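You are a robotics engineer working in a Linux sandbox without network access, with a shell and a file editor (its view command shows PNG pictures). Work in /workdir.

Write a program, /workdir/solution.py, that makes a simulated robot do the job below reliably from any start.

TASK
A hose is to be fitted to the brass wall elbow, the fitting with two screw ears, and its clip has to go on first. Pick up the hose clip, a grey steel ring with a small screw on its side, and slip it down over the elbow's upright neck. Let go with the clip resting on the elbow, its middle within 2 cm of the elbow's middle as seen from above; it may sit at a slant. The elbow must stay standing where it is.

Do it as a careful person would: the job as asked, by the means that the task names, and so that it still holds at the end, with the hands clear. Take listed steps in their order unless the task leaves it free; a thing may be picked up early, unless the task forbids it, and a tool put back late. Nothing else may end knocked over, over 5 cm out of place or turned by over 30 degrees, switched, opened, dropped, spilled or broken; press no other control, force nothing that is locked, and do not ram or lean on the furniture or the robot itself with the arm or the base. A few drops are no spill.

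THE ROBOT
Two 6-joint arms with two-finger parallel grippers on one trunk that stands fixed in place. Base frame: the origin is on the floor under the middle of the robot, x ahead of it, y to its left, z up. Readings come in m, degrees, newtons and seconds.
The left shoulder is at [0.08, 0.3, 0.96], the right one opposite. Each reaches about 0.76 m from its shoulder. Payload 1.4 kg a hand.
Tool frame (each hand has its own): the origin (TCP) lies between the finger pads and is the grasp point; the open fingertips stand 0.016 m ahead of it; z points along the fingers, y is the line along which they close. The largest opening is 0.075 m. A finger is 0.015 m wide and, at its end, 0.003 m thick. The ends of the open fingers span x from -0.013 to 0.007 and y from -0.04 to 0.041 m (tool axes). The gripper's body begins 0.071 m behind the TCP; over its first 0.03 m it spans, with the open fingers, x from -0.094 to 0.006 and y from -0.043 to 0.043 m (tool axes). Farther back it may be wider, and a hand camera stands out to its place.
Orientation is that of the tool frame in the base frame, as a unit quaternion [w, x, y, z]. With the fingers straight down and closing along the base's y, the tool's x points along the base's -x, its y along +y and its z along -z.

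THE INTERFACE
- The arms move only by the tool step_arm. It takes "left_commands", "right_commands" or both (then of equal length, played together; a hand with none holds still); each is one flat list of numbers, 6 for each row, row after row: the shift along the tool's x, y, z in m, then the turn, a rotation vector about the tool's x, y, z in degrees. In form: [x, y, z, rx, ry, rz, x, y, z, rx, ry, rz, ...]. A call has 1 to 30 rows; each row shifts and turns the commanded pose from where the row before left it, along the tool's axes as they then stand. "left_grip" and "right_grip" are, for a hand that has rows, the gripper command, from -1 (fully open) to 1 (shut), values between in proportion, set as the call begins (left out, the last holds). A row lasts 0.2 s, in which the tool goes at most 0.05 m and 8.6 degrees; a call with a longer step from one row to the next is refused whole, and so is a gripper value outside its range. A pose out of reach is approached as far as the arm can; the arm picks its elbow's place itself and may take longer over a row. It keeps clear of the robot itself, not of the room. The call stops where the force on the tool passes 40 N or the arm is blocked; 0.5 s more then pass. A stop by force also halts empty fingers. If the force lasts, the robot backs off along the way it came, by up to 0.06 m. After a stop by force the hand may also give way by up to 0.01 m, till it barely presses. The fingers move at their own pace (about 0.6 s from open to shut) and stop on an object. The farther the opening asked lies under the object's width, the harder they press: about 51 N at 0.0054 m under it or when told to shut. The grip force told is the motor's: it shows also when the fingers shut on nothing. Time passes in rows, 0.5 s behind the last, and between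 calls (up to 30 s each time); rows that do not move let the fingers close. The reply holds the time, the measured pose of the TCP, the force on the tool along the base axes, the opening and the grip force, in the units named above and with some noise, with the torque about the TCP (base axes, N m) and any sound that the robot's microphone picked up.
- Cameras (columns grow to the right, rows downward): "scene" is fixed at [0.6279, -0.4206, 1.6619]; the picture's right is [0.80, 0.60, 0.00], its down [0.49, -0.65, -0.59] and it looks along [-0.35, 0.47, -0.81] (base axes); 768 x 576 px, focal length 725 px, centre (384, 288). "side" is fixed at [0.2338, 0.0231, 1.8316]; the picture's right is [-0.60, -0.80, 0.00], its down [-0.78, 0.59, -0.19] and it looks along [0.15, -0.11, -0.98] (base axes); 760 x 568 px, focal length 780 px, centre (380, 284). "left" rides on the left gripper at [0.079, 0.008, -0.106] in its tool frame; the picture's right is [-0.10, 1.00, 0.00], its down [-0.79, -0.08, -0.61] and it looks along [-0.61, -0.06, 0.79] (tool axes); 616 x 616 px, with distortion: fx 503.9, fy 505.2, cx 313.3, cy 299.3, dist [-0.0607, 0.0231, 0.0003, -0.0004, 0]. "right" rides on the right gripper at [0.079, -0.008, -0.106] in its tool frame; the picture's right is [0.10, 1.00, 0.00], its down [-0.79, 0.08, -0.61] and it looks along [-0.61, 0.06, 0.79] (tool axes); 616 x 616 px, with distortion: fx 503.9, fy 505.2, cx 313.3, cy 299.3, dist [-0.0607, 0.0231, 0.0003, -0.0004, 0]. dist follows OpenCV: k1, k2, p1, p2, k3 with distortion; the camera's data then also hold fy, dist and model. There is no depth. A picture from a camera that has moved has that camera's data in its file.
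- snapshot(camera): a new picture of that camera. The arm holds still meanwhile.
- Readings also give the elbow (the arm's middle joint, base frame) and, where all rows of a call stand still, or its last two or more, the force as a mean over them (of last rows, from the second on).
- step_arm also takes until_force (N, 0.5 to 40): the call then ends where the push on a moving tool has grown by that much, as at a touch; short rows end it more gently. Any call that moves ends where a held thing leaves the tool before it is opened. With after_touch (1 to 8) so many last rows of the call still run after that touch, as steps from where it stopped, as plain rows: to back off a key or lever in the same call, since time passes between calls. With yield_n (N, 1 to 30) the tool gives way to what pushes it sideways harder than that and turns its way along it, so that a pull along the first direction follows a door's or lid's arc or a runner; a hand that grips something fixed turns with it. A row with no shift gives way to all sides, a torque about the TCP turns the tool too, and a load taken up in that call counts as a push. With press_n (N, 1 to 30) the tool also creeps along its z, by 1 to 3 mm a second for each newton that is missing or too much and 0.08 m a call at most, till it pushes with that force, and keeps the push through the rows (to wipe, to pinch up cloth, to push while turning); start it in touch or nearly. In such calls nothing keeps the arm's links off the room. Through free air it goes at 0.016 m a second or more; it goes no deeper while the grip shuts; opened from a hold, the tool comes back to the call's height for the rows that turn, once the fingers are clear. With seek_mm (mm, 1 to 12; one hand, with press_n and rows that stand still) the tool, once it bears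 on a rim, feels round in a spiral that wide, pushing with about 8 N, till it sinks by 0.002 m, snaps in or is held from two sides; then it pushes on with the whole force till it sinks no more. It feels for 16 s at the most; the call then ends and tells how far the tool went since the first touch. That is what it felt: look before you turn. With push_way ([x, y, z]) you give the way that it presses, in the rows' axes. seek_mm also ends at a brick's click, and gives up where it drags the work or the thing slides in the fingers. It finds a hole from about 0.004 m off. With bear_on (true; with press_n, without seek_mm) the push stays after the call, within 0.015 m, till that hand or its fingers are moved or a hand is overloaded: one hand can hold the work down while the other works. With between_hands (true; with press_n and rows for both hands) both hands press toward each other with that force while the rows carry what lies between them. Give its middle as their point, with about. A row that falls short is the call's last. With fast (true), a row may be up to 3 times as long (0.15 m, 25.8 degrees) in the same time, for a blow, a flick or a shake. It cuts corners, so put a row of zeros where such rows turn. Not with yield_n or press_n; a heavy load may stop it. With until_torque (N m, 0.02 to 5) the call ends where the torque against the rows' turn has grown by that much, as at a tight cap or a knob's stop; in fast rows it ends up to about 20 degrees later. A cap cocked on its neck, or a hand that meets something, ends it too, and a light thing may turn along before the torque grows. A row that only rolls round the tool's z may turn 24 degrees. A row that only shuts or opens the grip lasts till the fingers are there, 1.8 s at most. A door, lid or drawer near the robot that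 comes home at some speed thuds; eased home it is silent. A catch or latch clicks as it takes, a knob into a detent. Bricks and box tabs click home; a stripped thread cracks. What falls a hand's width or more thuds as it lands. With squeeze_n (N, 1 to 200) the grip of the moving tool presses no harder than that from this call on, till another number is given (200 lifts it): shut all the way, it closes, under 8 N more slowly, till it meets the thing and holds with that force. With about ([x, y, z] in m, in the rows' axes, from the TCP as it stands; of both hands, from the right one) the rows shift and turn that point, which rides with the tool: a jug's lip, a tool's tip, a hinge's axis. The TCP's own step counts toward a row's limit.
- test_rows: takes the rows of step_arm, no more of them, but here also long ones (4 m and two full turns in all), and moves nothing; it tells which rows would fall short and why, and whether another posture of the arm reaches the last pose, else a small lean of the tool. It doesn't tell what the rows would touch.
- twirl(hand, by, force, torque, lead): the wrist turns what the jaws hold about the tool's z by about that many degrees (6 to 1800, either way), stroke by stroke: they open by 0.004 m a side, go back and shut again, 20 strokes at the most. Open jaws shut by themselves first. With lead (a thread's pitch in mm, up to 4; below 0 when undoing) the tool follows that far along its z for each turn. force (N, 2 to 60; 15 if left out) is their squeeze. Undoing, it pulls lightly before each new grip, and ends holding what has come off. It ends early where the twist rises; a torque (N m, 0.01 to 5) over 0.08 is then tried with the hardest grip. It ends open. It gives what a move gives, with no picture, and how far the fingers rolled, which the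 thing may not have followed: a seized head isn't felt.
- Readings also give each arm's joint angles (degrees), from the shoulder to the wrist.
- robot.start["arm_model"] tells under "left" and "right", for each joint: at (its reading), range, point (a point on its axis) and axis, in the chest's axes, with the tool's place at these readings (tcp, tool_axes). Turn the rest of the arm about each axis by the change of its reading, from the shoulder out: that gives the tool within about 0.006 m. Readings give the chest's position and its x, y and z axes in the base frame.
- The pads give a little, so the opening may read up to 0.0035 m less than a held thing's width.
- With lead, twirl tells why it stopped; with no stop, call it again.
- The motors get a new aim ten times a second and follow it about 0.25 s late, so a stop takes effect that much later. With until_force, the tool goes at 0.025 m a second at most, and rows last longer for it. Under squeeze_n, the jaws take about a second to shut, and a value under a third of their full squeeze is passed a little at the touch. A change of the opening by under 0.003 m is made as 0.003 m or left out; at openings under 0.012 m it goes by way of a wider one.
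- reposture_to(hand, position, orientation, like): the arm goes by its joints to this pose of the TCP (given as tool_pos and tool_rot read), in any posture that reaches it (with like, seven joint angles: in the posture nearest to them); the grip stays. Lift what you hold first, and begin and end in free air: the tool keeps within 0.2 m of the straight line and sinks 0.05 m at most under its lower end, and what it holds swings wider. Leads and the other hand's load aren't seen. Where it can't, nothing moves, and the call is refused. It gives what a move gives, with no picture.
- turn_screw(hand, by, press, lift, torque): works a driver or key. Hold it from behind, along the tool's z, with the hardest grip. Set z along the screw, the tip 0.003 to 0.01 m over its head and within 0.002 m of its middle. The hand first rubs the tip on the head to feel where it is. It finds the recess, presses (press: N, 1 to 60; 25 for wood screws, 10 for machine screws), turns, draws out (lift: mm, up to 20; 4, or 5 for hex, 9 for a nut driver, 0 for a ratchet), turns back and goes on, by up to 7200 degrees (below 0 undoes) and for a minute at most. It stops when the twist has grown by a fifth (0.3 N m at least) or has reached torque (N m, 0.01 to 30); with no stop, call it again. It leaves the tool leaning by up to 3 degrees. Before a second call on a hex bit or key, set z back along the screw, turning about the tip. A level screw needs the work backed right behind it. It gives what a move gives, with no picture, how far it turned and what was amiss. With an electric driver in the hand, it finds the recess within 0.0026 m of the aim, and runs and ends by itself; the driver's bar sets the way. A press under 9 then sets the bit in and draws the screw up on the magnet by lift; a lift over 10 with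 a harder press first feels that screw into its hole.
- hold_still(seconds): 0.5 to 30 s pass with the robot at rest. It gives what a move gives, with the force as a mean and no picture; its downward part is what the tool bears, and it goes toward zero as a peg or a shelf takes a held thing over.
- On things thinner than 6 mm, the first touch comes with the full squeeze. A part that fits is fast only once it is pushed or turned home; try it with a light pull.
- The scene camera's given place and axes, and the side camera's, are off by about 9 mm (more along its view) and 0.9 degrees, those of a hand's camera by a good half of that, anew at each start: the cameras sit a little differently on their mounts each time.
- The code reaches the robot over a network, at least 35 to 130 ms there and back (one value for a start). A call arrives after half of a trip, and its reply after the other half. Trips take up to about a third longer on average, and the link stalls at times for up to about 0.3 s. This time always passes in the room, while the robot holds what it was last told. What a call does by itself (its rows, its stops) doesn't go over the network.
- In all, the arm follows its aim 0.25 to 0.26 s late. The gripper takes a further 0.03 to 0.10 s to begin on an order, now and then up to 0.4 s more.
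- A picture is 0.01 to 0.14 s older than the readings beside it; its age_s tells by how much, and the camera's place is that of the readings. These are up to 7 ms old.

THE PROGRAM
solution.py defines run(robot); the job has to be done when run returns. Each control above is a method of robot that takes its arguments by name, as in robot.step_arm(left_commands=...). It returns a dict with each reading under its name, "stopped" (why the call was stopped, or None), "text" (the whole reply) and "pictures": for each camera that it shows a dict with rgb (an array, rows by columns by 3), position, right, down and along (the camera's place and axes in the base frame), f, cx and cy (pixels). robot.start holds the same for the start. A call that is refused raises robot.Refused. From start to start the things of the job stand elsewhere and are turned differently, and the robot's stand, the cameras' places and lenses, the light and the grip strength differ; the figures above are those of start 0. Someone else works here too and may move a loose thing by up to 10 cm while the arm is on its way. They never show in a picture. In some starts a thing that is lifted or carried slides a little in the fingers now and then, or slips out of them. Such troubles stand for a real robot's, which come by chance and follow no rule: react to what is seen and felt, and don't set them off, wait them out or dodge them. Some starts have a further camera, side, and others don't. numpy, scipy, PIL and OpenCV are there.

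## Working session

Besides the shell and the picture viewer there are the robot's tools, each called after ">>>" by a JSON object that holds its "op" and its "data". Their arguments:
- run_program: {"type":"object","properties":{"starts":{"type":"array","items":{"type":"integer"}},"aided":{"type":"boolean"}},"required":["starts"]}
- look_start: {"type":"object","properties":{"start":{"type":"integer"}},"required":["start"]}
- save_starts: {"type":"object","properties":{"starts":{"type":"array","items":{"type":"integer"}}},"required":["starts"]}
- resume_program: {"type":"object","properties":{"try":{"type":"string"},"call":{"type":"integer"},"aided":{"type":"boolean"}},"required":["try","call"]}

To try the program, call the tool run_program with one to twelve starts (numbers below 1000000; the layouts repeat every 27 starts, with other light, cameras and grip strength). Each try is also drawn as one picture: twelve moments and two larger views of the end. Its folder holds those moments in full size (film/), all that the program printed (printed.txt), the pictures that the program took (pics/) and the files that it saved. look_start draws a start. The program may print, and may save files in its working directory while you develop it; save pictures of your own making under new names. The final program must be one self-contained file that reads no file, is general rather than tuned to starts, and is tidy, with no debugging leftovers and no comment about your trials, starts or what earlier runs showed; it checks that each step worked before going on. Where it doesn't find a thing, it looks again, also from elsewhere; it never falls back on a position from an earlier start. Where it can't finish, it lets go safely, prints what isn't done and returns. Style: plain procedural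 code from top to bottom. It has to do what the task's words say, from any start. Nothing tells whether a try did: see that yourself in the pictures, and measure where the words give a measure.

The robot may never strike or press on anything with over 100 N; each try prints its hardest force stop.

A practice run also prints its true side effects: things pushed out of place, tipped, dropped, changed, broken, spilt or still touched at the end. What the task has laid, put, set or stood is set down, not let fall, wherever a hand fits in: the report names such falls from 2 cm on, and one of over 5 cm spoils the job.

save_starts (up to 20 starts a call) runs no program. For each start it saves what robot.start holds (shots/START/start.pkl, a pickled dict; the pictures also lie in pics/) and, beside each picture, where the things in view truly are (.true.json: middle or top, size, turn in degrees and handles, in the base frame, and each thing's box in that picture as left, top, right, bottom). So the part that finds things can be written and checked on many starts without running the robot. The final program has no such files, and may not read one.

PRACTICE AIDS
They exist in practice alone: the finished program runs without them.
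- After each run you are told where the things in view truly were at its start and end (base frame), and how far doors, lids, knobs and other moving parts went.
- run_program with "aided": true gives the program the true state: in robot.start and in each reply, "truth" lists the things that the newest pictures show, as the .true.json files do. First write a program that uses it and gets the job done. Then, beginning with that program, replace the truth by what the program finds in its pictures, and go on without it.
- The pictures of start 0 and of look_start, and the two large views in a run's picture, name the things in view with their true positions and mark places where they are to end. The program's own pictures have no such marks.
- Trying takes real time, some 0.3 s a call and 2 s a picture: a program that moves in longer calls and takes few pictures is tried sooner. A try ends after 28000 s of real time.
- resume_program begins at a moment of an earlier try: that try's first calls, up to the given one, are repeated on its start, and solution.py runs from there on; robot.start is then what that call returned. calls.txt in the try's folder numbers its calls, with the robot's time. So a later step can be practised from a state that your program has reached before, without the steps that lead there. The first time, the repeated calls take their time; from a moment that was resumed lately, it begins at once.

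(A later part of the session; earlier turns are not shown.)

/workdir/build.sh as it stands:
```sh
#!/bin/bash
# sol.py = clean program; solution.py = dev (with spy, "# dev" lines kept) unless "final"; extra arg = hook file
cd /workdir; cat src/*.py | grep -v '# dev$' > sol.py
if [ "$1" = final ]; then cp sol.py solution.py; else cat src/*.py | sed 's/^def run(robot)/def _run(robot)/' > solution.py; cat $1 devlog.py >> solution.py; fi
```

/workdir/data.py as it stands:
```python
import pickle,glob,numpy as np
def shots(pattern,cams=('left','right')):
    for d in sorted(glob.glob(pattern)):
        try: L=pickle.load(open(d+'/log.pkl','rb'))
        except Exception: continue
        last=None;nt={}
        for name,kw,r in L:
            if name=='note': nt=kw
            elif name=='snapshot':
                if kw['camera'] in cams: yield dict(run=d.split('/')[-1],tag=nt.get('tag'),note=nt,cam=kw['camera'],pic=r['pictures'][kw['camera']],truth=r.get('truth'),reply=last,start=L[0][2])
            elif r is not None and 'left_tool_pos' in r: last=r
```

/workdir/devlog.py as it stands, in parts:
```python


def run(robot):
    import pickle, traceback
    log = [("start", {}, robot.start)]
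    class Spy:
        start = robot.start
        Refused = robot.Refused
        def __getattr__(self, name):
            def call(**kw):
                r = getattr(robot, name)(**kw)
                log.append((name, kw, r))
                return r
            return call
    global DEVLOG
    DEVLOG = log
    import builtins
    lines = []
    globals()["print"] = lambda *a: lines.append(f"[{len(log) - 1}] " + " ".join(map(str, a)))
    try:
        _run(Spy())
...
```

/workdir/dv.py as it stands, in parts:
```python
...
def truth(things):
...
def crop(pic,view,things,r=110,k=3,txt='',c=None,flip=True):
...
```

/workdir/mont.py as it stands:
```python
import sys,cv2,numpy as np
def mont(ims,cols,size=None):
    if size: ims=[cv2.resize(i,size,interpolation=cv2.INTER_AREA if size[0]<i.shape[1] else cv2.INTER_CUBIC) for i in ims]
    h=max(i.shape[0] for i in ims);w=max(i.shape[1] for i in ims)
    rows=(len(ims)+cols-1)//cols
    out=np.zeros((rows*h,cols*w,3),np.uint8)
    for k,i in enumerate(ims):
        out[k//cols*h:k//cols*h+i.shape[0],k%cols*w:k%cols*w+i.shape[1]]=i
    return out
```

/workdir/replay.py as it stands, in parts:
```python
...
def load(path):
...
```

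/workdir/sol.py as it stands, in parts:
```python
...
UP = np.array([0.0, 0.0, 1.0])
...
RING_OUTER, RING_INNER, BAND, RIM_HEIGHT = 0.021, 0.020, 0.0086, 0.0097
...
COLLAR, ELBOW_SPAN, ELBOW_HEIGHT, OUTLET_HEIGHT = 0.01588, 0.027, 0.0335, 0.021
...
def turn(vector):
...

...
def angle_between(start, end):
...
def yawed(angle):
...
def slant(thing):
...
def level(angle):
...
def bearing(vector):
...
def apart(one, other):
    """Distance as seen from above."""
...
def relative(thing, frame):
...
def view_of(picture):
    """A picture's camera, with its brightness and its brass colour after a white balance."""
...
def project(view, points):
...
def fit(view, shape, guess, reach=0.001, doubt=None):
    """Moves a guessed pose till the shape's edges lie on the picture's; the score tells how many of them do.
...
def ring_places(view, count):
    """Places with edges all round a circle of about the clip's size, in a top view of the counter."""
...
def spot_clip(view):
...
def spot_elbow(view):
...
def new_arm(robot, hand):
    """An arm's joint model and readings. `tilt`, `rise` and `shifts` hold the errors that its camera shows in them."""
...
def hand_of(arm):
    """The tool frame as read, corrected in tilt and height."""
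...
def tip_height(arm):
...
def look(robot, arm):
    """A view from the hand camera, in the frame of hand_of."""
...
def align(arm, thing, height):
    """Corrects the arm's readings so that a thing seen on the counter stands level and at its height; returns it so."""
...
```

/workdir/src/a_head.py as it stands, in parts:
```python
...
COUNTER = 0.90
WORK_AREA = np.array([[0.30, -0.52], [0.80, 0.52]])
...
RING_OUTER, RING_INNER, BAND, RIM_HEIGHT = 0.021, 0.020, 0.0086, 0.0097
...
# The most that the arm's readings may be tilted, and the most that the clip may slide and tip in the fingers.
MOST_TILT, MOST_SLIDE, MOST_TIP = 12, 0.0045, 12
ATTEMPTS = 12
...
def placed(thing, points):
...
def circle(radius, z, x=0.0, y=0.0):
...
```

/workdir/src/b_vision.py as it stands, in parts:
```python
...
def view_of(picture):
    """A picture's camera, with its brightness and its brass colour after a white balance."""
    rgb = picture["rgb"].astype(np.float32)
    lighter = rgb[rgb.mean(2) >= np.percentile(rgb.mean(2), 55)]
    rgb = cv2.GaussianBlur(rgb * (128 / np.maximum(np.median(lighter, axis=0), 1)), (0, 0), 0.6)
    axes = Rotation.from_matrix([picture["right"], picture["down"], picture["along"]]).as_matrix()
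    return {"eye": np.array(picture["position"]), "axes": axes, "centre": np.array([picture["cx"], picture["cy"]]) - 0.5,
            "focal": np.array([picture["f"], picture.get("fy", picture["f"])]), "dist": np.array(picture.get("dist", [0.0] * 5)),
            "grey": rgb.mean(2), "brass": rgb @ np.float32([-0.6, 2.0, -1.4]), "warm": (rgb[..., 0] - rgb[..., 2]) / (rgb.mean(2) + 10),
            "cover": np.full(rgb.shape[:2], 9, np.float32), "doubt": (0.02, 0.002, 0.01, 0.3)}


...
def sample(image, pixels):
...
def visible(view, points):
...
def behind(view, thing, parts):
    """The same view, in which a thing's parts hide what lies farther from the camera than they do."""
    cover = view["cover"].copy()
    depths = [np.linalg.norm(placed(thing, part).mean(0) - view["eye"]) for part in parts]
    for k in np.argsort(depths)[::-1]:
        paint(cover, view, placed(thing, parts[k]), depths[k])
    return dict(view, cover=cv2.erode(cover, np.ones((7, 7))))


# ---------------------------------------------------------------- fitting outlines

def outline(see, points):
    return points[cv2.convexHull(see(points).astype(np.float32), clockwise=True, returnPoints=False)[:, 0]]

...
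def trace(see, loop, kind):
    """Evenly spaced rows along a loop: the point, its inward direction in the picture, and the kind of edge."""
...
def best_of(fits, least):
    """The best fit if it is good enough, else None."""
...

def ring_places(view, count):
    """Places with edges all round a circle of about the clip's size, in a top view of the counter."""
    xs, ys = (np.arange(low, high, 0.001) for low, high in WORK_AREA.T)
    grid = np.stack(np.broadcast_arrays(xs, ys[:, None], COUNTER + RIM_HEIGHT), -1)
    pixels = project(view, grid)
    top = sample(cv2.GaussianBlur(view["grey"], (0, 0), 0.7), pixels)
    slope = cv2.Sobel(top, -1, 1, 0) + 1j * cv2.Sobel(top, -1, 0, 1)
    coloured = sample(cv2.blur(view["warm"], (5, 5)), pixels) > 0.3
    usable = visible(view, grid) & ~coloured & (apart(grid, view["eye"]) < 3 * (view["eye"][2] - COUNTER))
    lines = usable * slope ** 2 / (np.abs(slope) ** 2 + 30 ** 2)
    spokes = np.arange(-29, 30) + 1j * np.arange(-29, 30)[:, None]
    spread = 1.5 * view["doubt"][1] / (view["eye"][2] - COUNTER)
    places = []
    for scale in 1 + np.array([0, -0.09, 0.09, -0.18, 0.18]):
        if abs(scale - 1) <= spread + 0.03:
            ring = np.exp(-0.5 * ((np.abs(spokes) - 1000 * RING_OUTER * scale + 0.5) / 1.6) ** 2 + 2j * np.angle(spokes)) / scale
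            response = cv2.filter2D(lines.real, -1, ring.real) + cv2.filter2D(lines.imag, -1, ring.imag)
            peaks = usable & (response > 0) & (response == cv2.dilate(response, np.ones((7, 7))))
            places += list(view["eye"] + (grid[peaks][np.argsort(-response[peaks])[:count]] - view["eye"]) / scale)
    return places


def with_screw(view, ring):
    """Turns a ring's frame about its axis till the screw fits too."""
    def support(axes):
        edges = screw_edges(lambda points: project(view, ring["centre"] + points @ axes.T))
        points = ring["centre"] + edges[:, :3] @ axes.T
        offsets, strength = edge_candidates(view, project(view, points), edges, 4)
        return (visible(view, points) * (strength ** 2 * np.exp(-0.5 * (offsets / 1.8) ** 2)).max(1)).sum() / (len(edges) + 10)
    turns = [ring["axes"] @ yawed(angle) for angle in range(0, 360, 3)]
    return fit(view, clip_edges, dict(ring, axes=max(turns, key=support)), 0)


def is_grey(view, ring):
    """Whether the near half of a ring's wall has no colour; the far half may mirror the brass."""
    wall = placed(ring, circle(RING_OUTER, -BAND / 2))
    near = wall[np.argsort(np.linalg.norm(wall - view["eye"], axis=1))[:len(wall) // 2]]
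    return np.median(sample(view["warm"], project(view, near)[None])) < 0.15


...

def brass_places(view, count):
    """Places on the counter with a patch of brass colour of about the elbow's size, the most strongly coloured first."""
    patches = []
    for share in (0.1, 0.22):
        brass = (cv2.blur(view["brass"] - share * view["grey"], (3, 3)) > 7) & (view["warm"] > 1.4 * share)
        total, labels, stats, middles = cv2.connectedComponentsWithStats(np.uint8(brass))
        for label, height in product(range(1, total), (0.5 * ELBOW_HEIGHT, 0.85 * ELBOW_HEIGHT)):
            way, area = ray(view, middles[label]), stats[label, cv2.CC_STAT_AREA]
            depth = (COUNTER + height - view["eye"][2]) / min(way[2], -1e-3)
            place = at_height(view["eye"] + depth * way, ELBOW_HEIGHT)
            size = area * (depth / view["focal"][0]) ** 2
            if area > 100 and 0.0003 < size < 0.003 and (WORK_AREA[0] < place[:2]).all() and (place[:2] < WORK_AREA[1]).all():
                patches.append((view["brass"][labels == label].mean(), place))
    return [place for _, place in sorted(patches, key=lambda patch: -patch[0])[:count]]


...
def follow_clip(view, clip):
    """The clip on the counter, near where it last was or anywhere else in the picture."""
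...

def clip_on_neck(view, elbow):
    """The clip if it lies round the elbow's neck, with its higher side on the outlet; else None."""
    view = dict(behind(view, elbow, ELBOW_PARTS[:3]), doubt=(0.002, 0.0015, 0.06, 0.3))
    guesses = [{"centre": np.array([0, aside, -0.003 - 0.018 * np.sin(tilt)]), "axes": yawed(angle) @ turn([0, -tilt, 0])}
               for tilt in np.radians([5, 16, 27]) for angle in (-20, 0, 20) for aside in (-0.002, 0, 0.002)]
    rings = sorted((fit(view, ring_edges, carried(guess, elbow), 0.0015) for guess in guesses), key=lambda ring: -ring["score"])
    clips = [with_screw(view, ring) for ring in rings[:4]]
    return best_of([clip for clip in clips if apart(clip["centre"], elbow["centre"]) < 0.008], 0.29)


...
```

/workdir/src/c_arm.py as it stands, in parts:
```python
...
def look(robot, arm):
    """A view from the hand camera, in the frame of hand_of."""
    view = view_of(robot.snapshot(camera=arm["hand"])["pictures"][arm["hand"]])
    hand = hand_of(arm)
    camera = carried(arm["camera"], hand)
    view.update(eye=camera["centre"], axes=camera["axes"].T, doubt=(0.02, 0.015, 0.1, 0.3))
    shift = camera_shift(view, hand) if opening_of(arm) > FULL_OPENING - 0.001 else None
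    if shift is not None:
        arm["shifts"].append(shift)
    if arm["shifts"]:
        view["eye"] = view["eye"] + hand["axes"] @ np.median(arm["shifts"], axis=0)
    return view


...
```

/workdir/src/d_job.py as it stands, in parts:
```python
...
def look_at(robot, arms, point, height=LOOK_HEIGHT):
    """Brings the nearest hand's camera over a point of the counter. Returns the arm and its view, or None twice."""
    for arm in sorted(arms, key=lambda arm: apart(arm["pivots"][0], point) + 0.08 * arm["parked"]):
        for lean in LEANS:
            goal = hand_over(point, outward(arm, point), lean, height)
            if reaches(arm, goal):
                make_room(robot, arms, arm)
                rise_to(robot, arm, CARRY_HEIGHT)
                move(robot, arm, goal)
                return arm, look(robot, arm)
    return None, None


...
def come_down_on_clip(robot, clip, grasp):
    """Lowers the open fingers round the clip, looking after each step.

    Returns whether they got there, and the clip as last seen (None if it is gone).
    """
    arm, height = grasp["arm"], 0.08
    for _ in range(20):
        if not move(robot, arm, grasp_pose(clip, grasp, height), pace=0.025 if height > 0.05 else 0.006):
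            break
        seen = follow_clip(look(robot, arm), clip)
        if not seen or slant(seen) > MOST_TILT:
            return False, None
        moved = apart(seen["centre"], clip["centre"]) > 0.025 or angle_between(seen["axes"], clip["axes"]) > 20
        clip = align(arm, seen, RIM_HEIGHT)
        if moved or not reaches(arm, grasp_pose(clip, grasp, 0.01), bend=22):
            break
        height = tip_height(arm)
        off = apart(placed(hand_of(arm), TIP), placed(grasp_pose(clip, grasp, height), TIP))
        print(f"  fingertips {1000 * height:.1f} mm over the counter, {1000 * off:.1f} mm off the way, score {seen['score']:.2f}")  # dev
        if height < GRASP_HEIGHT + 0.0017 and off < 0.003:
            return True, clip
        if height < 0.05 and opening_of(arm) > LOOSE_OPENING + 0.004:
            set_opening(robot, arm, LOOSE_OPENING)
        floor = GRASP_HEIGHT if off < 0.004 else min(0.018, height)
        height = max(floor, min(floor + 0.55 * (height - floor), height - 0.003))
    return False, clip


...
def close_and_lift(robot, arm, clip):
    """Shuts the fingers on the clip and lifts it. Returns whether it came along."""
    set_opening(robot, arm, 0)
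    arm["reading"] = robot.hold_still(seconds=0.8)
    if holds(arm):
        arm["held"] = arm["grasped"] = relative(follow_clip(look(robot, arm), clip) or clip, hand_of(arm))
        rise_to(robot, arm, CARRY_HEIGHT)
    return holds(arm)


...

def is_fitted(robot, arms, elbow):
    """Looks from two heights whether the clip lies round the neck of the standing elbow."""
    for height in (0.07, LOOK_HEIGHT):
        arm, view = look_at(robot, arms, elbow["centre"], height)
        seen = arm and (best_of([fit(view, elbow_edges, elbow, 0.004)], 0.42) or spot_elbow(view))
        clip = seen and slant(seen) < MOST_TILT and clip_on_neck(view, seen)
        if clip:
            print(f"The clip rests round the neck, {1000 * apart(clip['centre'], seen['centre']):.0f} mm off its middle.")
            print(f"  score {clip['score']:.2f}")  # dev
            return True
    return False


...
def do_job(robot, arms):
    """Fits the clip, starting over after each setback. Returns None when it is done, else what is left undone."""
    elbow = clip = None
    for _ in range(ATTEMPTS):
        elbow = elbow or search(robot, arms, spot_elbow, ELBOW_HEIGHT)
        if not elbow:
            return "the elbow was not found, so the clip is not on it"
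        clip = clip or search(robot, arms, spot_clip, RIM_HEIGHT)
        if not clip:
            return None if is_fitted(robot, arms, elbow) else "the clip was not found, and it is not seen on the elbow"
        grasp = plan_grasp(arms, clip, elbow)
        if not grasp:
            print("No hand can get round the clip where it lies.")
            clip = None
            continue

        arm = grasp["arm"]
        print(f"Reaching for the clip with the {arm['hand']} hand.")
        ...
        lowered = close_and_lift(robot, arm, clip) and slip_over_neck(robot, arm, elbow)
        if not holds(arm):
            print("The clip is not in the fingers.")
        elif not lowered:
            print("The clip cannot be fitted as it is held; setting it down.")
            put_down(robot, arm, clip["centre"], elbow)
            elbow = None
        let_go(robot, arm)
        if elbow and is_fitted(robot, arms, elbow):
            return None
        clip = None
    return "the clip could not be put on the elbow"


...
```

```bash
cd /workdir && export OMP_NUM_THREADS=1; cat runs/016_start44/trace.txt | head -8; cat > t60.py <<'E'
from dv import *
import sys
ims=[]
for a in sys.argv[1:]:
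    d,idx=a.split(':');L=pickle.load(open('runs/'+d+'/log.pkl','rb'))
    for i in map(int,idx.split(',')):
        n,kw,r=L[i];pic=r['pictures'][kw['camera']];v=view_of(pic);v['doubt']=(.02,.015,.1,.3);T=truth(r['truth'])
        px=project(v,T['clip'])
        best=None
        for dx in np.arange(-.03,.031,.01):
          for dy in np.arange(-.03,.031,.01):
            g=fit(v,clip_edges,{'centre':T['clip']+[dx,dy,0],'axes':yawed(T['screw'])},.004)
            if not best or g['score']>best['score']: best=g
        P=ring_places(v,6);k=int(np.argmin([np.linalg.norm(project(v,p)-project(v,best['centre'])) for p in P]))
        print(a,i,round(best['score'],2),(1e3*(best['centre']-T['clip'])).round(),round(slant(best),1),'nearest',k,(1e3*(P[k]-best['centre'])).round(),round(fit(v,ring_edges,{'centre':P[k],'axes':np.eye(3)},.002)['score'],2))
        ims.append(crop(pic,v,[(clip_edges,best),(ring_edges,{'centre':P[k],'axes':np.eye(3)})],r=66,k=3,txt=f"{d} {i}",c=project(v,best['centre']).round()))
cv2.imwrite('v/a.png',mont(ims,4))
E
python t60.py 016_start44:8,11,13,15 013_start17:7,13 015_start16:121 017_start65:13
```

```text
[11] Reaching for the clip with the right hand.
[11]   at [ 0.559 -0.26 ] 22 42
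[13]   fingertips 79.7 mm over the counter, 8.9 mm off the way, score 0.62
[15]   fingertips 50.2 mm over the counter, 5.0 mm off the way, score 0.69
[17]   fingertips 37.2 mm over the counter, 4.8 mm off the way, score 0.73
[20]   fingertips 33.7 mm over the counter, 5.2 mm off the way, score 0.75
[22]   fingertips 24.1 mm over the counter, 2.4 mm off the way, score 0.76
[24]   fingertips 16.3 mm over the counter, 1.0 mm off the way, score 0.76
016_start44:8,11,13,15 8 0.18 [12. 28. -3.] 5.1 nearest 14 [ 44. -21.  18.] 0.16
016_start44:8,11,13,15 11 0.14 [ -0.  27. -20.] 7.7 nearest 7 [ 73. -15.   2.] 0.12
016_start44:8,11,13,15 13 0.16 [39.  5. -6.] 24.4 nearest 2 [4. 0. 5.] 0.11
016_start44:8,11,13,15 15 0.19 [ 63.   7. -20.] 12.0 nearest 20 [13. -5. -8.] 0.13
013_start17:7,13 7 0.21 [12. 28. -7.] 8.5 nearest 11 [100. -14. -13.] 0.18
013_start17:7,13 13 0.13 [32. -1. -4.] 14.4 nearest 10 [ 36.   2. -12.] 0.11
015_start16:121 121 0.48 [1. 6. 5.] 3.0 nearest 0 [ 0.  1. -6.] 0.29
017_start65:13 13 0.42 [-0.  1.  3.] 5.5 nearest 1 [ 3.  6. -4.] 0.38
```

View /workdir/v/a.png

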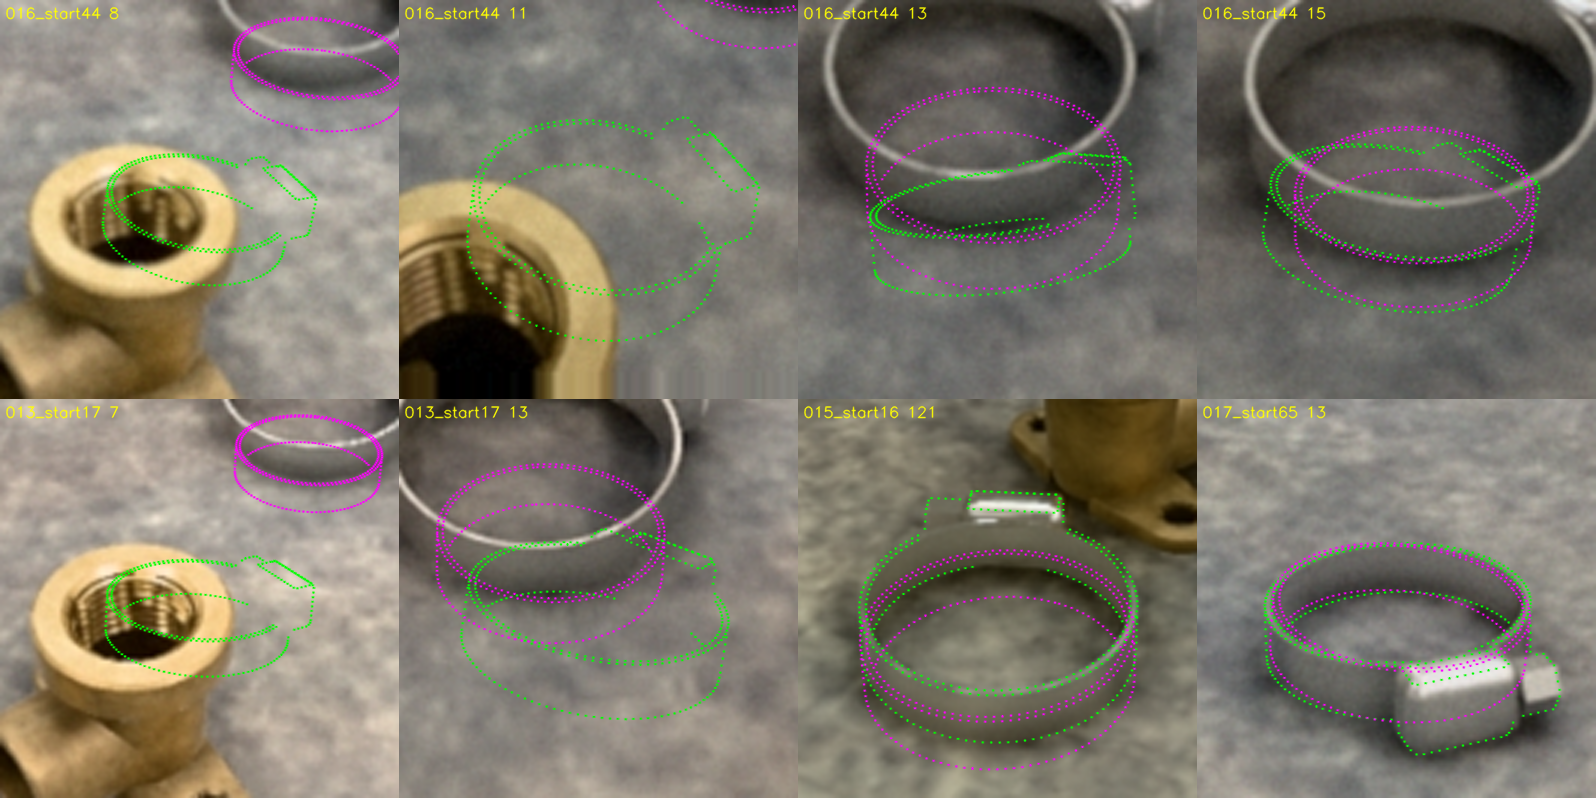

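```bash
cd /workdir && export OMP_NUM_THREADS=1; cat > t61.py <<'E'
from dv import *
import sys
for a in sys.argv[1:]:
    d,idx=a.split(':');L=pickle.load(open('runs/'+d+'/log.pkl','rb'))
    for i in map(int,idx.split(',')):
        n,kw,r=L[i];pic=r['pictures'][kw['camera']];v=view_of(pic);v['doubt']=(.02,.015,.1,.3);T=truth(r['truth'])
        c=spot_clip(v);e=spot_elbow(v)
        print(a,i,c and (round(c['score'],2),(1e3*(c['centre']-T['clip'])).round(),round(slant(c),1)),e and 'elbow' in T and (round(e['score'],2),(1e3*(e['centre']-T['elbow'])).round(),round(slant(e),1)))
E
python t61.py 016_start44:8,11,13,15 013_start17:7,13
```

```text
016_start44:8,11,13,15 8 None (np.float64(0.6), array([12.,  8., 34.]), np.float64(11.7))
016_start44:8,11,13,15 11 None None
016_start44:8,11,13,15 13 None None
016_start44:8,11,13,15 15 None None
013_start17:7,13 7 (np.float64(0.44), array([41.,  7., 40.]), np.float64(5.4)) (np.float64(0.65), array([20.,  8., 28.]), np.float64(11.5))
013_start17:7,13 13 None None
```

```bash
cd /workdir && export OMP_NUM_THREADS=1; cat > t62.py <<'E'
# first-look frames with their true alignment -> looks{part}.pkl
from dv import *
import sys
part=int(sys.argv[1]);out=[]
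for d in sorted(glob.glob('runs/01[2-9]*')+glob.glob('runs/02*'))[part::2]:
    try: L=pickle.load(open(d+'/log.pkl','rb'))
    except Exception: continue
    class R: start=L[0][2]
    arms={h:new_arm(R,h) for h in('left','right')};last=None;n=0
    for i,(nm,kw,r) in enumerate(L):
        if nm!='snapshot':
            last=r
            if any(kw.get(h+'_grip',-1)>0.9 for h in arms): break
            continue
        h=kw['camera']
        if h not in arms or last[h+'_grip_width']<.07: continue
        arm=arms[h];arm['reading']=last
        if tip_height(arm)<.085: continue
        class Rb:
            def snapshot(camera): return r
        v=look(Rb,arm);T=truth(r['truth'])
        for name,spot,ht in(('elbow',spot_elbow,ELBOW_HEIGHT),('clip',spot_clip,RIM_HEIGHT)):
            if name not in T or abs(project(v,T[name])[0]-313)>130: continue
            th=spot(v)
            if th and th['score']>.45 and apart(th['centre'],T[name])<.06:
                th=align(arm,th,ht);v=look(Rb,arm)
                hd=bearing(hand_of(arm)['axes'][:,2]);e=np.degrees(Rotation.from_matrix(arm['tilt']).as_rotvec())
                out.append(dict(d=d,i=i,h=h,name=name,pic=r['pictures'][h],eye=v['eye'],axes=v['axes'],thing=th,pitch=e@level(hd+90),roll=e@level(hd),dz=v['eye'][2]-r['pictures'][h]['position'][2],rise=arm['rise'],px=project(v,th['centre'])))
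pickle.dump(out,open(f'v/looks{part}.pkl','wb'))
E
(timeout 560 python t62.py 0 & timeout 560 python t62.py 1; wait); python - <<'E'
import pickle,numpy as np
F=pickle.load(open('/workdir/v/looks0.pkl','rb'))+pickle.load(open('/workdir/v/looks1.pkl','rb'))
D={}
for f in F:
    s=int(f['d'].split('start')[1]);D.setdefault((s%27,f['h'][0]),{}).setdefault(s,f)
for k in sorted(D): print(*k,' | '.join(f"{s}: {f['pitch']:.1f} {f['roll']:.1f} {1e3*f['dz']:.0f} {1e3*f['rise']:.0f}" for s,f in D[k].items()))
print(len(F),np.percentile([f['px'][1] for f in F],[0,5,50,95,100]))
E
```

```text
0 l 0: 0.9 0.4 -3 -0 | 54: 1.0 -0.2 7 0
0 r 0: -0.2 1.2 -10 -6 | 54: 0.0 1.7 -11 -5
1 l 1: 0.3 2.4 -3 3 | 55: 0.3 2.1 4 4
2 l 2: 1.6 0.3 5 2 | 56: 1.7 0.2 9 1
3 l 3: 3.6 -1.2 -1 -5 | 57: 4.1 -0.4 3 -4
4 l 4: 3.0 -2.3 14 -0 | 58: 3.5 -2.7 12 -0
5 r 5: 3.5 -1.3 -2 -9 | 59: 3.3 -1.0 3 -3
6 r 6: 1.3 -0.4 -1 3 | 60: 1.0 -0.3 4 2
7 r 7: 2.3 -2.8 2 -2 | 61: 2.4 -2.9 -3 -2
8 l 8: -3.1 -0.1 3 6
9 l 63: 2.5 -0.3 0 -2 | 9: 3.6 -0.3 4 -1
10 l 10: -4.8 0.2 -5 9
10 r 10: -3.5 1.1 -6 1
11 l 65: 1.0 -1.4 7 1 | 11: 1.0 -2.4 6 1
12 r 12: 2.5 0.2 6 -1 | 66: 2.3 -0.2 2 -1
13 l 40: -1.6 2.8 1 5 | 13: -1.9 3.2 2 6
13 r 40: 1.8 -2.4 3 2 | 13: 2.3 -2.8 7 3
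14 r 14: 2.4 -0.5 6 1 | 41: 2.3 -0.9 -8 0
15 l 15: 1.5 -1.8 -5 -1 | 42: 1.1 -2.3 8 -0
15 r 15: -4.5 1.0 -18 -7 | 42: -4.6 1.0 -11 -1
16 l 16: -0.5 -1.2 -3 -2 | 43: 0.1 -0.4 5 5
17 r 17: 11.4 2.3 8 -13 | 44: 11.5 2.1 1 -12
18 l 18: -0.7 0.8 -2 4 | 45: -0.2 1.0 -3 5
18 r 18: 3.1 -0.3 7 1 | 45: 3.8 -0.4 1 -7
19 r 19: -0.8 -2.6 -2 4
20 r 20: -0.6 -1.5 3 5 | 74: -0.4 -1.2 1 5
21 l 21: 0.5 -0.6 -2 2
22 l 76: 4.5 -3.3 -1 -6
22 r 76: 2.6 -0.7 2 -0 | 22: 2.4 -0.6 7 3
23 l 23: 2.9 -0.5 13 -1
23 r 23: -1.1 5.6 -8 -0
24 r 24: -1.5 0.2 3 6
25 l 25: 0.3 2.4 0 1 | 79: 1.1 2.1 1 2
26 l 26: -0.0 1.6 -4 3
135 [ 55.12511667 123.26398344 172.525883   244.50723973 329.49631624]
```

```bash
cd /workdir && export OMP_NUM_THREADS=1; ./build.sh; cat > t63.py <<'E'
from dv import *
import sys,time,sol
name=sys.argv[1];step=int(sys.argv[2]);part=int(sys.argv[3])
F=[f for f in pickle.load(open('v/looks0.pkl','rb'))+pickle.load(open('v/looks1.pkl','rb')) if f['name']==name and 205<f['px'][0]<420][part::step]
rng=np.random.default_rng(0);res={};t0=time.time()
for f in F:
    v0=view_of(f['pic']);v0['doubt']=(.02,.015,.1,.3)
    if 'pitches' in v0: v0['pitches']=sol.PITCHES
    hd=bearing(f['axes'][2])
    for p in (-14,-9,-4,0,4,9,14):
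        Rm=turn(np.radians(p*level(hd+90)+rng.uniform(-6,6)*level(hd)));dz=rng.uniform(-.018,.018)
        v=dict(v0,eye=f['eye']+dz*UP,axes=f['axes']@Rm.T)
        want=v['eye']+Rm@(f['thing']['centre']-f['eye'])
        th=(spot_elbow if name=='elbow' else spot_clip)(v)
        ok=bool(th) and np.linalg.norm(th['centre']-want)<.006 and angle_between(th['axes'],Rm@f['thing']['axes'])<6
        res.setdefault(p,[]).append(1 if ok else (-1 if th else 0))
print(name,len(F),{p:(r.count(1),r.count(0),r.count(-1)) for p,r in res.items()},'s/call',round((time.time()-t0)/7/len(F),2))
E
(timeout 560 python t63.py elbow 3 0 & timeout 560 python t63.py clip 2 0; wait)
```

```text
clip 39 {-14: (0, 38, 1), -9: (13, 12, 14), -4: (39, 0, 0), 0: (39, 0, 0), 4: (38, 1, 0), 9: (8, 27, 4), 14: (1, 30, 8)} s/call 0.63
elbow 19 {-14: (17, 2, 0), -9: (18, 0, 1), -4: (19, 0, 0), 0: (19, 0, 0), 4: (19, 0, 0), 9: (19, 0, 0), 14: (16, 3, 0)} s/call 3.84
```

```bash
cd /workdir && export OMP_NUM_THREADS=1; cp -r src src_v3; python - <<'E'
p='src/b_vision.py';s=open(p).read()
a=s.index('def ring_places');b=s.index('def with_screw')
s=s[:a]+'''def ring_places(view, pitch, count):
    """Poses with edges all round a circle of the clip's size, in a top view of the counter pitched about the camera."""
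    axes = turn(np.radians(pitch) * level(bearing(view["axes"][0])))
    xs, ys = (np.arange(low, high, 0.001) for low, high in WORK_AREA.T)
    flat = np.stack(np.broadcast_arrays(xs, ys[:, None], COUNTER + RIM_HEIGHT), -1)
    grid = view["eye"] + (flat - view["eye"]) @ axes.T
    pixels = project(view, grid)
    top = sample(cv2.GaussianBlur(view["grey"], (0, 0), 0.7), pixels)
    slope = cv2.Sobel(top, -1, 1, 0) + 1j * cv2.Sobel(top, -1, 0, 1)
    coloured = sample(cv2.blur(view["warm"], (5, 5)), pixels) > 0.35
    usable = visible(view, grid) & ~coloured & (apart(flat, view["eye"]) < 3 * (view["eye"][2] - COUNTER))
    lines = usable * slope ** 2 / (np.abs(slope) ** 2 + 30 ** 2)
    spokes = np.arange(-29, 30) + 1j * np.arange(-29, 30)[:, None]
    ring = np.exp(-0.5 * ((np.abs(spokes) - 1000 * RING_OUTER + 0.5) / 1.6) ** 2 + 2j * np.angle(spokes))
    response = cv2.filter2D(lines.real, -1, ring.real) + cv2.filter2D(lines.imag, -1, ring.imag)
    peaks = usable & (response > 0) & (response == cv2.dilate(response, np.ones((7, 7))))
    return [{"centre": place, "axes": axes} for place in grid[peaks][np.argsort(-response[peaks])[:count]]]


'''+s[b:]
a=s.index('def is_grey');b=s.index('def brass_places')
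s=s[:a]+'''def as_steel(view, ring):
    """The same fit, scored down by the colour of the ring's near wall; the far wall may mirror the brass."""
    wall = placed(ring, circle(RING_OUTER, -BAND / 2))
    near = wall[np.argsort(np.linalg.norm(wall - view["eye"], axis=1))[:len(wall) // 2]]
    return dict(ring, score=ring["score"] - 1.5 * max(0, np.median(sample(view["warm"], project(view, near)[None])) - 0.15))


def spot_clip(view):
    guesses = [guess for pitch in view["pitches"] for guess in ring_places(view, pitch, 3 + 4 * (pitch == 0))]
    ring = best_of([as_steel(view, fit(view, ring_edges, guess, 0.002)) for guess in guesses], 0.3)
    return ring and best_of([as_steel(view, with_screw(view, ring))], 0.4)


'''+s[b:]
s=s.replace('''"doubt": (0.02, 0.002, 0.01, 0.3)}''','''"doubt": (0.02, 0.002, 0.01, 0.3), "pitches": [0]}''')
open(p,'w').write(s)
p='src/c_arm.py';s=open(p).read()
s=s.replace('doubt=(0.02, 0.015, 0.1, 0.3))','doubt=(0.02, 0.015, 0.1, 0.3), pitches=range(-15, 16, 3))')
open(p,'w').write(s)
p='src/a_head.py';s=open(p).read()
s=s.replace('MOST_TILT, MOST_SLIDE, MOST_TIP = 12,','MOST_TILT, MOST_SLIDE, MOST_TIP = 18,')
open(p,'w').write(s)
E
./build.sh; sed -i 's/sol.PITCHES/range(-15,16,3)/' t63.py; (timeout 560 python t63.py clip 4 0 & timeout 560 python t63.py clip 4 2; wait)
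```

```text
clip 19 {-14: (19, 0, 0), -9: (19, 0, 0), -4: (19, 0, 0), 0: (19, 0, 0), 4: (19, 0, 0), 9: (19, 0, 0), 14: (19, 0, 0)} s/call 2.59
clip 20 {-14: (20, 0, 0), -9: (20, 0, 0), -4: (20, 0, 0), 0: (20, 0, 0), 4: (20, 0, 0), 9: (20, 0, 0), 14: (20, 0, 0)} s/call 2.61
```

```bash
cd /workdir && export OMP_NUM_THREADS=1; python - <<'E'
p='src/b_vision.py';s=open(p).read()
s=s.replace('ring_places(view, pitch, 3 + 4 * (pitch == 0))','ring_places(view, pitch, 6)')
open(p,'w').write(s)
E
./build.sh; cat > t64.py <<'E'
from dv import *
import sys
part=int(sys.argv[1])
F=pickle.load(open('v/rings0.pkl','rb'))+pickle.load(open('v/rings1.pkl','rb'))
H=[f for f in F if f['cam'] in('left','right') and not(-60<f['px'][0]<680 and -120<f['px'][1]<560 and f['flat'])]
H=H[part::2][:110];cur=None;out=[]
for f in H:
    if f['d']!=cur: cur=f['d'];L=pickle.load(open(cur+'/log.pkl','rb'))
    v=view_of(L[f['i']][2]['pictures'][f['cam']]);v.update(doubt=(.02,.015,.1,.3),pitches=range(-15,16,3))
    c=spot_clip(v)
    if c: print(cur[5:],f['i'],round(c['score'],2),c['centre'].round(2),round(slant(c)),round(np.linalg.norm(c['centre']-v['eye']),2),project(v,c['centre']).round(),f['px'].round(),flush=True)
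print(len(H))
E
(timeout 570 python t64.py 0 > v/a.txt & timeout 570 python t64.py 1 > v/b.txt; wait); cat v/a.txt v/b.txt
```

```text
012_start10 53 0.44 [0.44 0.03 0.92] 23 0.2 [310. 177.] [320. 190.]
013_start23 46 0.4 [0.64 0.42 0.95] 5 0.61 [399. 452.] [-373. -231.]
013_start23 102 0.49 [0.44 0.05 0.93] 24 0.25 [308. 180.] [326. 150.]
015_start0 65 0.45 [0.55 0.24 1.02] 10 0.37 [390. 513.] [300. 177.]
017_start54 69 0.42 [ 0.77 -0.09  0.94] 13 0.66 [301. 374.] [204. 159.]
017_start56 77 0.44 [ 0.84 -0.04  0.97] 8 0.51 [216. 480.] [415. 244.]
017_start60 43 0.4 [0.67 0.13 0.97] 7 0.44 [400. 413.] [333. 183.]
017_start60 56 0.41 [0.73 0.32 0.99] 6 0.74 [434. 435.] [297. 220.]
017_start60 69 0.41 [ 0.68 -0.3   1.  ] 15 0.45 [248. 470.] [302. 194.]
013_start26 70 0.41 [ 0.72 -0.02  0.95] 11 0.43 [304. 450.] [352. 191.]
015_start5 80 0.41 [ 0.78 -0.09  0.94] 6 0.66 [302. 395.] [212. 327.]
017_start58 65 0.4 [ 0.79 -0.4   0.96] 10 0.77 [ 10. 369.] [-10000.      0.]
71
012_start12 47 0.44 [ 0.54 -0.06  0.93] 25 0.21 [309. 163.] [298. 142.]
013_start21 69 0.44 [ 0.83 -0.11  0.93] 1 0.68 [426. 379.] [801. 312.]
013_start23 100 0.43 [0.56 0.29 1.01] 9 0.42 [400. 506.] [327. 170.]
016_start40 78 0.47 [0.48 0.1  0.92] 21 0.19 [314. 168.] [325. 194.]
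017_start54 75 0.46 [ 0.67 -0.25  1.01] 8 0.58 [ 17. 364.] [  9. -58.]
017_start60 41 0.41 [0.68 0.14 0.96] 5 0.42 [401. 439.] [331. 207.]
017_start60 67 0.42 [ 0.8  -0.42  0.98] 13 0.8 [ 12. 392.] [  4. 150.]
012_start9 68 0.6 [0.61 0.26 0.93] 30 0.21 [306. 156.] [313. 138.]
015_start23 49 0.48 [0.44 0.05 0.93] 27 0.25 [305. 183.] [317. 154.]
015_start5 77 0.41 [0.75 0.33 0.95] 7 0.76 [423. 380.] [206. 220.]
015_start5 82 0.43 [0.67 0.41 0.94] 11 0.51 [418. 323.] [-108.  298.]
016_start41 62 0.42 [0.79 0.06 0.93] 7 0.48 [422. 402.] [314. 170.]
71
```

```bash
cd /workdir && export OMP_NUM_THREADS=1; python - <<'E'
p='src/b_vision.py';s=open(p).read()
s=s.replace('''    return dict(view, cover=cv2.erode(cover, np.ones((7, 7))))
''','''    return dict(view, cover=cv2.erode(cover, np.ones((7, 7))))


def as_far_as(view, point):
    """The same view without what lies well beyond a point, since distant clutter can pass for a ring."""
    return dict(view, cover=np.minimum(view["cover"], np.float32(np.linalg.norm(point - view["eye"]) + 0.1)))
''')
open(p,'w').write(s)
p='src/d_job.py';s=open(p).read()
s=s.replace('return arm, look(robot, arm)','return arm, as_far_as(look(robot, arm), point)')
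s=s.replace('seen = follow_clip(look(robot, arm), clip)','seen = follow_clip(as_far_as(look(robot, arm), clip["centre"]), clip)')
s=s.replace('''        arm["held"] = arm["grasped"] = relative(follow_clip(look(robot, arm), clip) or clip, hand_of(arm))
''','''        clip = follow_clip(as_far_as(look(robot, arm), clip["centre"]), clip) or clip
        arm["held"] = arm["grasped"] = relative(clip, hand_of(arm))
''')
open(p,'w').write(s)
E
./build.sh; for s in 57 59 76; do awk '/BIAS/{f=1} f&&/gap/' runs/018_start$s/trace.txt | awk '{printf "%s/%s,%s p%s; ", $3,$5,$6,$10}'; echo; echo; done
```

```text
40.7/11.5,2.3 p0.0; 19.4/4.0,1.1 p0.0; 13.3/-2.0,-0.2 p0.0; 0.3/-1.3,-0.7 p0.0; 0.3/-0.9,-0.8 p0.0; 0.4/-0.8,-0.8 p0.0; 0.4/0.3,-0.9 p0.0; -0.9/0.4,-0.9 p2.7; -0.7/-0.4,-0.8 p6.8; -0.6/-0.5,-0.8 p10.9; 23.4/2.1,-0.7 p0.0; 13.5/1.4,-0.7 p0.0; 10.5/0.6,-0.3 p0.0; 5.6/-0.4,0.3 p0.0; 0.6/-1.8,0.4 p0.0; 0.6/-1.8,0.4 p0.0; 0.6/-1.8,0.4 p0.0; 0.6/-0.7,0.5 p0.0; 0.8/-0.6,0.5 p4.2; 1.0/-0.6,0.5 p8.4; 17.7/2.8,0.3 p0.0; 12.1/2.0,0.4 p0.0; 9.3/0.4,0.3 p0.0; 7.1/-1.8,0.3 p0.0; -0.7/-1.9,0.2 p0.0; -0.7/-2.0,0.2 p0.0; -0.8/-1.3,-0.2 p0.0; -1.1/0.4,-0.4 p0.0; -8.2/3.7,-0.2 p0.0; -7.0/3.1,-0.2 p6.2; -7.2/0.6,-0.2 p11.1; -7.2/0.3,0.1 p16.0; -13.4/0.0,0.3 p0.0; 

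19.2/9.3,4.4 p0.0; 18.6/0.2,2.7 p0.0; 3.4/1.2,-0.5 p0.0; 5.0/0.6,-0.6 p0.0; 5.6/-1.1,-0.6 p0.0; 0.1/0.1,-0.6 p0.0; -0.1/-1.6,-0.6 p3.8; -0.1/-1.5,-0.7 p1.8; -0.1/-0.5,-0.7 p0.0; -0.1/-0.6,-0.7 p4.0; -0.0/-0.8,-0.7 p8.1; 19.0/4.3,-0.7 p0.0; 9.9/3.5,-0.7 p0.0; 7.3/-2.4,-0.3 p0.0; -0.4/-2.8,-0.1 p0.0; -0.2/-0.8,-0.1 p0.0; -0.3/-1.0,-0.1 p4.0; -0.2/-1.0,-0.0 p8.1; 20.2/-0.8,-0.1 p0.0; -4.0/3.9,-0.3 p0.0; 0.9/-0.2,-0.0 p9.9; 28.1/1.5,0.2 p0.0; 2.7/2.1,0.2 p0.0; 12.3/-0.2,0.4 p0.0; -0.3/0.0,0.4 p0.0; -0.4/-1.5,0.5 p4.0; -0.3/-1.2,0.5 p1.8; -0.3/-0.9,0.5 p0.0; -0.4/-0.5,0.5 p0.0; -0.3/0.8,0.3 p4.1; -0.3/-0.1,0.5 p8.0; 24.6/-3.8,0.4 p0.0; 1.8/1.2,0.1 p0.0; 1.9/1.2,0.1 p0.0; 17.3/-3.4,0.4 p0.0; -4.7/2.7,-0.2 p0.0; -4.5/0.2,-0.1 p5.3; -10.5/-0.6,-0.0 p0.0; -13.5/-1.6,-0.1 p0.0; 

29.5/1.0,0.5 p0.0; 18.8/0.2,0.8 p0.0; 10.9/-0.6,0.7 p0.0; 4.9/1.2,0.7 p0.0; 4.9/1.4,0.7 p0.0; 3.7/1.4,0.7 p0.0; 2.8/-1.1,0.5 p0.0; 2.8/-1.3,0.4 p0.0; 2.8/-1.3,0.4 p0.0; 1.4/-0.2,-0.2 p0.0; 0.3/-1.3,-0.3 p3.0; 0.4/-1.3,-0.3 p1.1; 0.4/-1.3,-0.2 p0.0; 0.6/-1.1,0.1 p0.0; 0.7/-0.3,0.0 p0.0; 0.8/1.0,0.1 p4.1; 0.6/0.8,0.1 p7.9; 0.1/0.5,-0.0 p11.4; 16.3/3.1,0.3 p0.0; 14.6/2.1,0.2 p0.0; 11.8/-1.8,0.0 p0.0; 3.1/0.3,-0.1 p0.0; 0.1/-0.2,-0.1 p0.0; -4.0/0.2,-0.1 p0.0; -10.6/0.1,-0.1 p0.0; -11.3/-1.3,-0.2 p2.2; -11.9/-2.1,-0.2 p3.8; 
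```

```bash
cd /workdir && python - <<'E'
p='src/b_vision.py';s=open(p).read()
s=s.replace('def clip_on_neck(view, elbow):','def clip_on_neck(view, elbow, least):').replace('< 0.008], 0.29)','< 0.008], least)')
open(p,'w').write(s)
p='src/d_job.py';s=open(p).read()
s=s.replace('''def is_fitted(robot, arms, elbow):
    """Looks from two heights whether the clip lies round the neck of the standing elbow."""
''','''def is_fitted(robot, arms, elbow, least):
    """Looks from two heights whether the clip lies round the neck of the standing elbow, with at least that score."""
''').replace('clip_on_neck(view, seen)','clip_on_neck(view, seen, least)')
s=s.replace('''            return None if is_fitted(robot, arms, elbow) else''','''            return None if is_fitted(robot, arms, elbow, 0.42) else''')
s=s.replace('if elbow and is_fitted(robot, arms, elbow):','if lowered and is_fitted(robot, arms, elbow, 0.29):')
open(p,'w').write(s)
E
./build.sh; cat > summ.py <<'E'
import sys,glob,re
for d in sorted(glob.glob('runs/'+sys.argv[1]+'*')):
    t=open(d+'/trace.txt').read()
    sc=[float(x) for x in re.findall(r'way, score ([\d.]+)',t)];h=[float(x) for x in re.findall(r'held ([\d.]+)',t)];e=[float(x) for x in re.findall(r'pushed [\d.]+ score ([\d.]+)',t)]
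    p=[float(x) for x in re.findall(r'pushed ([\d.]+)',t)];f=re.findall(r'\]   score ([\d.]+)',t);g=re.findall(r'at \[.*\] (\d+ -?\d+)',t)
    print(d[5:],'grasp',g,'steps',len(sc),len(e),'min clip',min(sc+[9]),'held',min(h+[9]),'none',t.count('held None'),'elbow',min(e+[9]),'push',max(p+[0]),'final',f)
E
```

```text
(no output)
```

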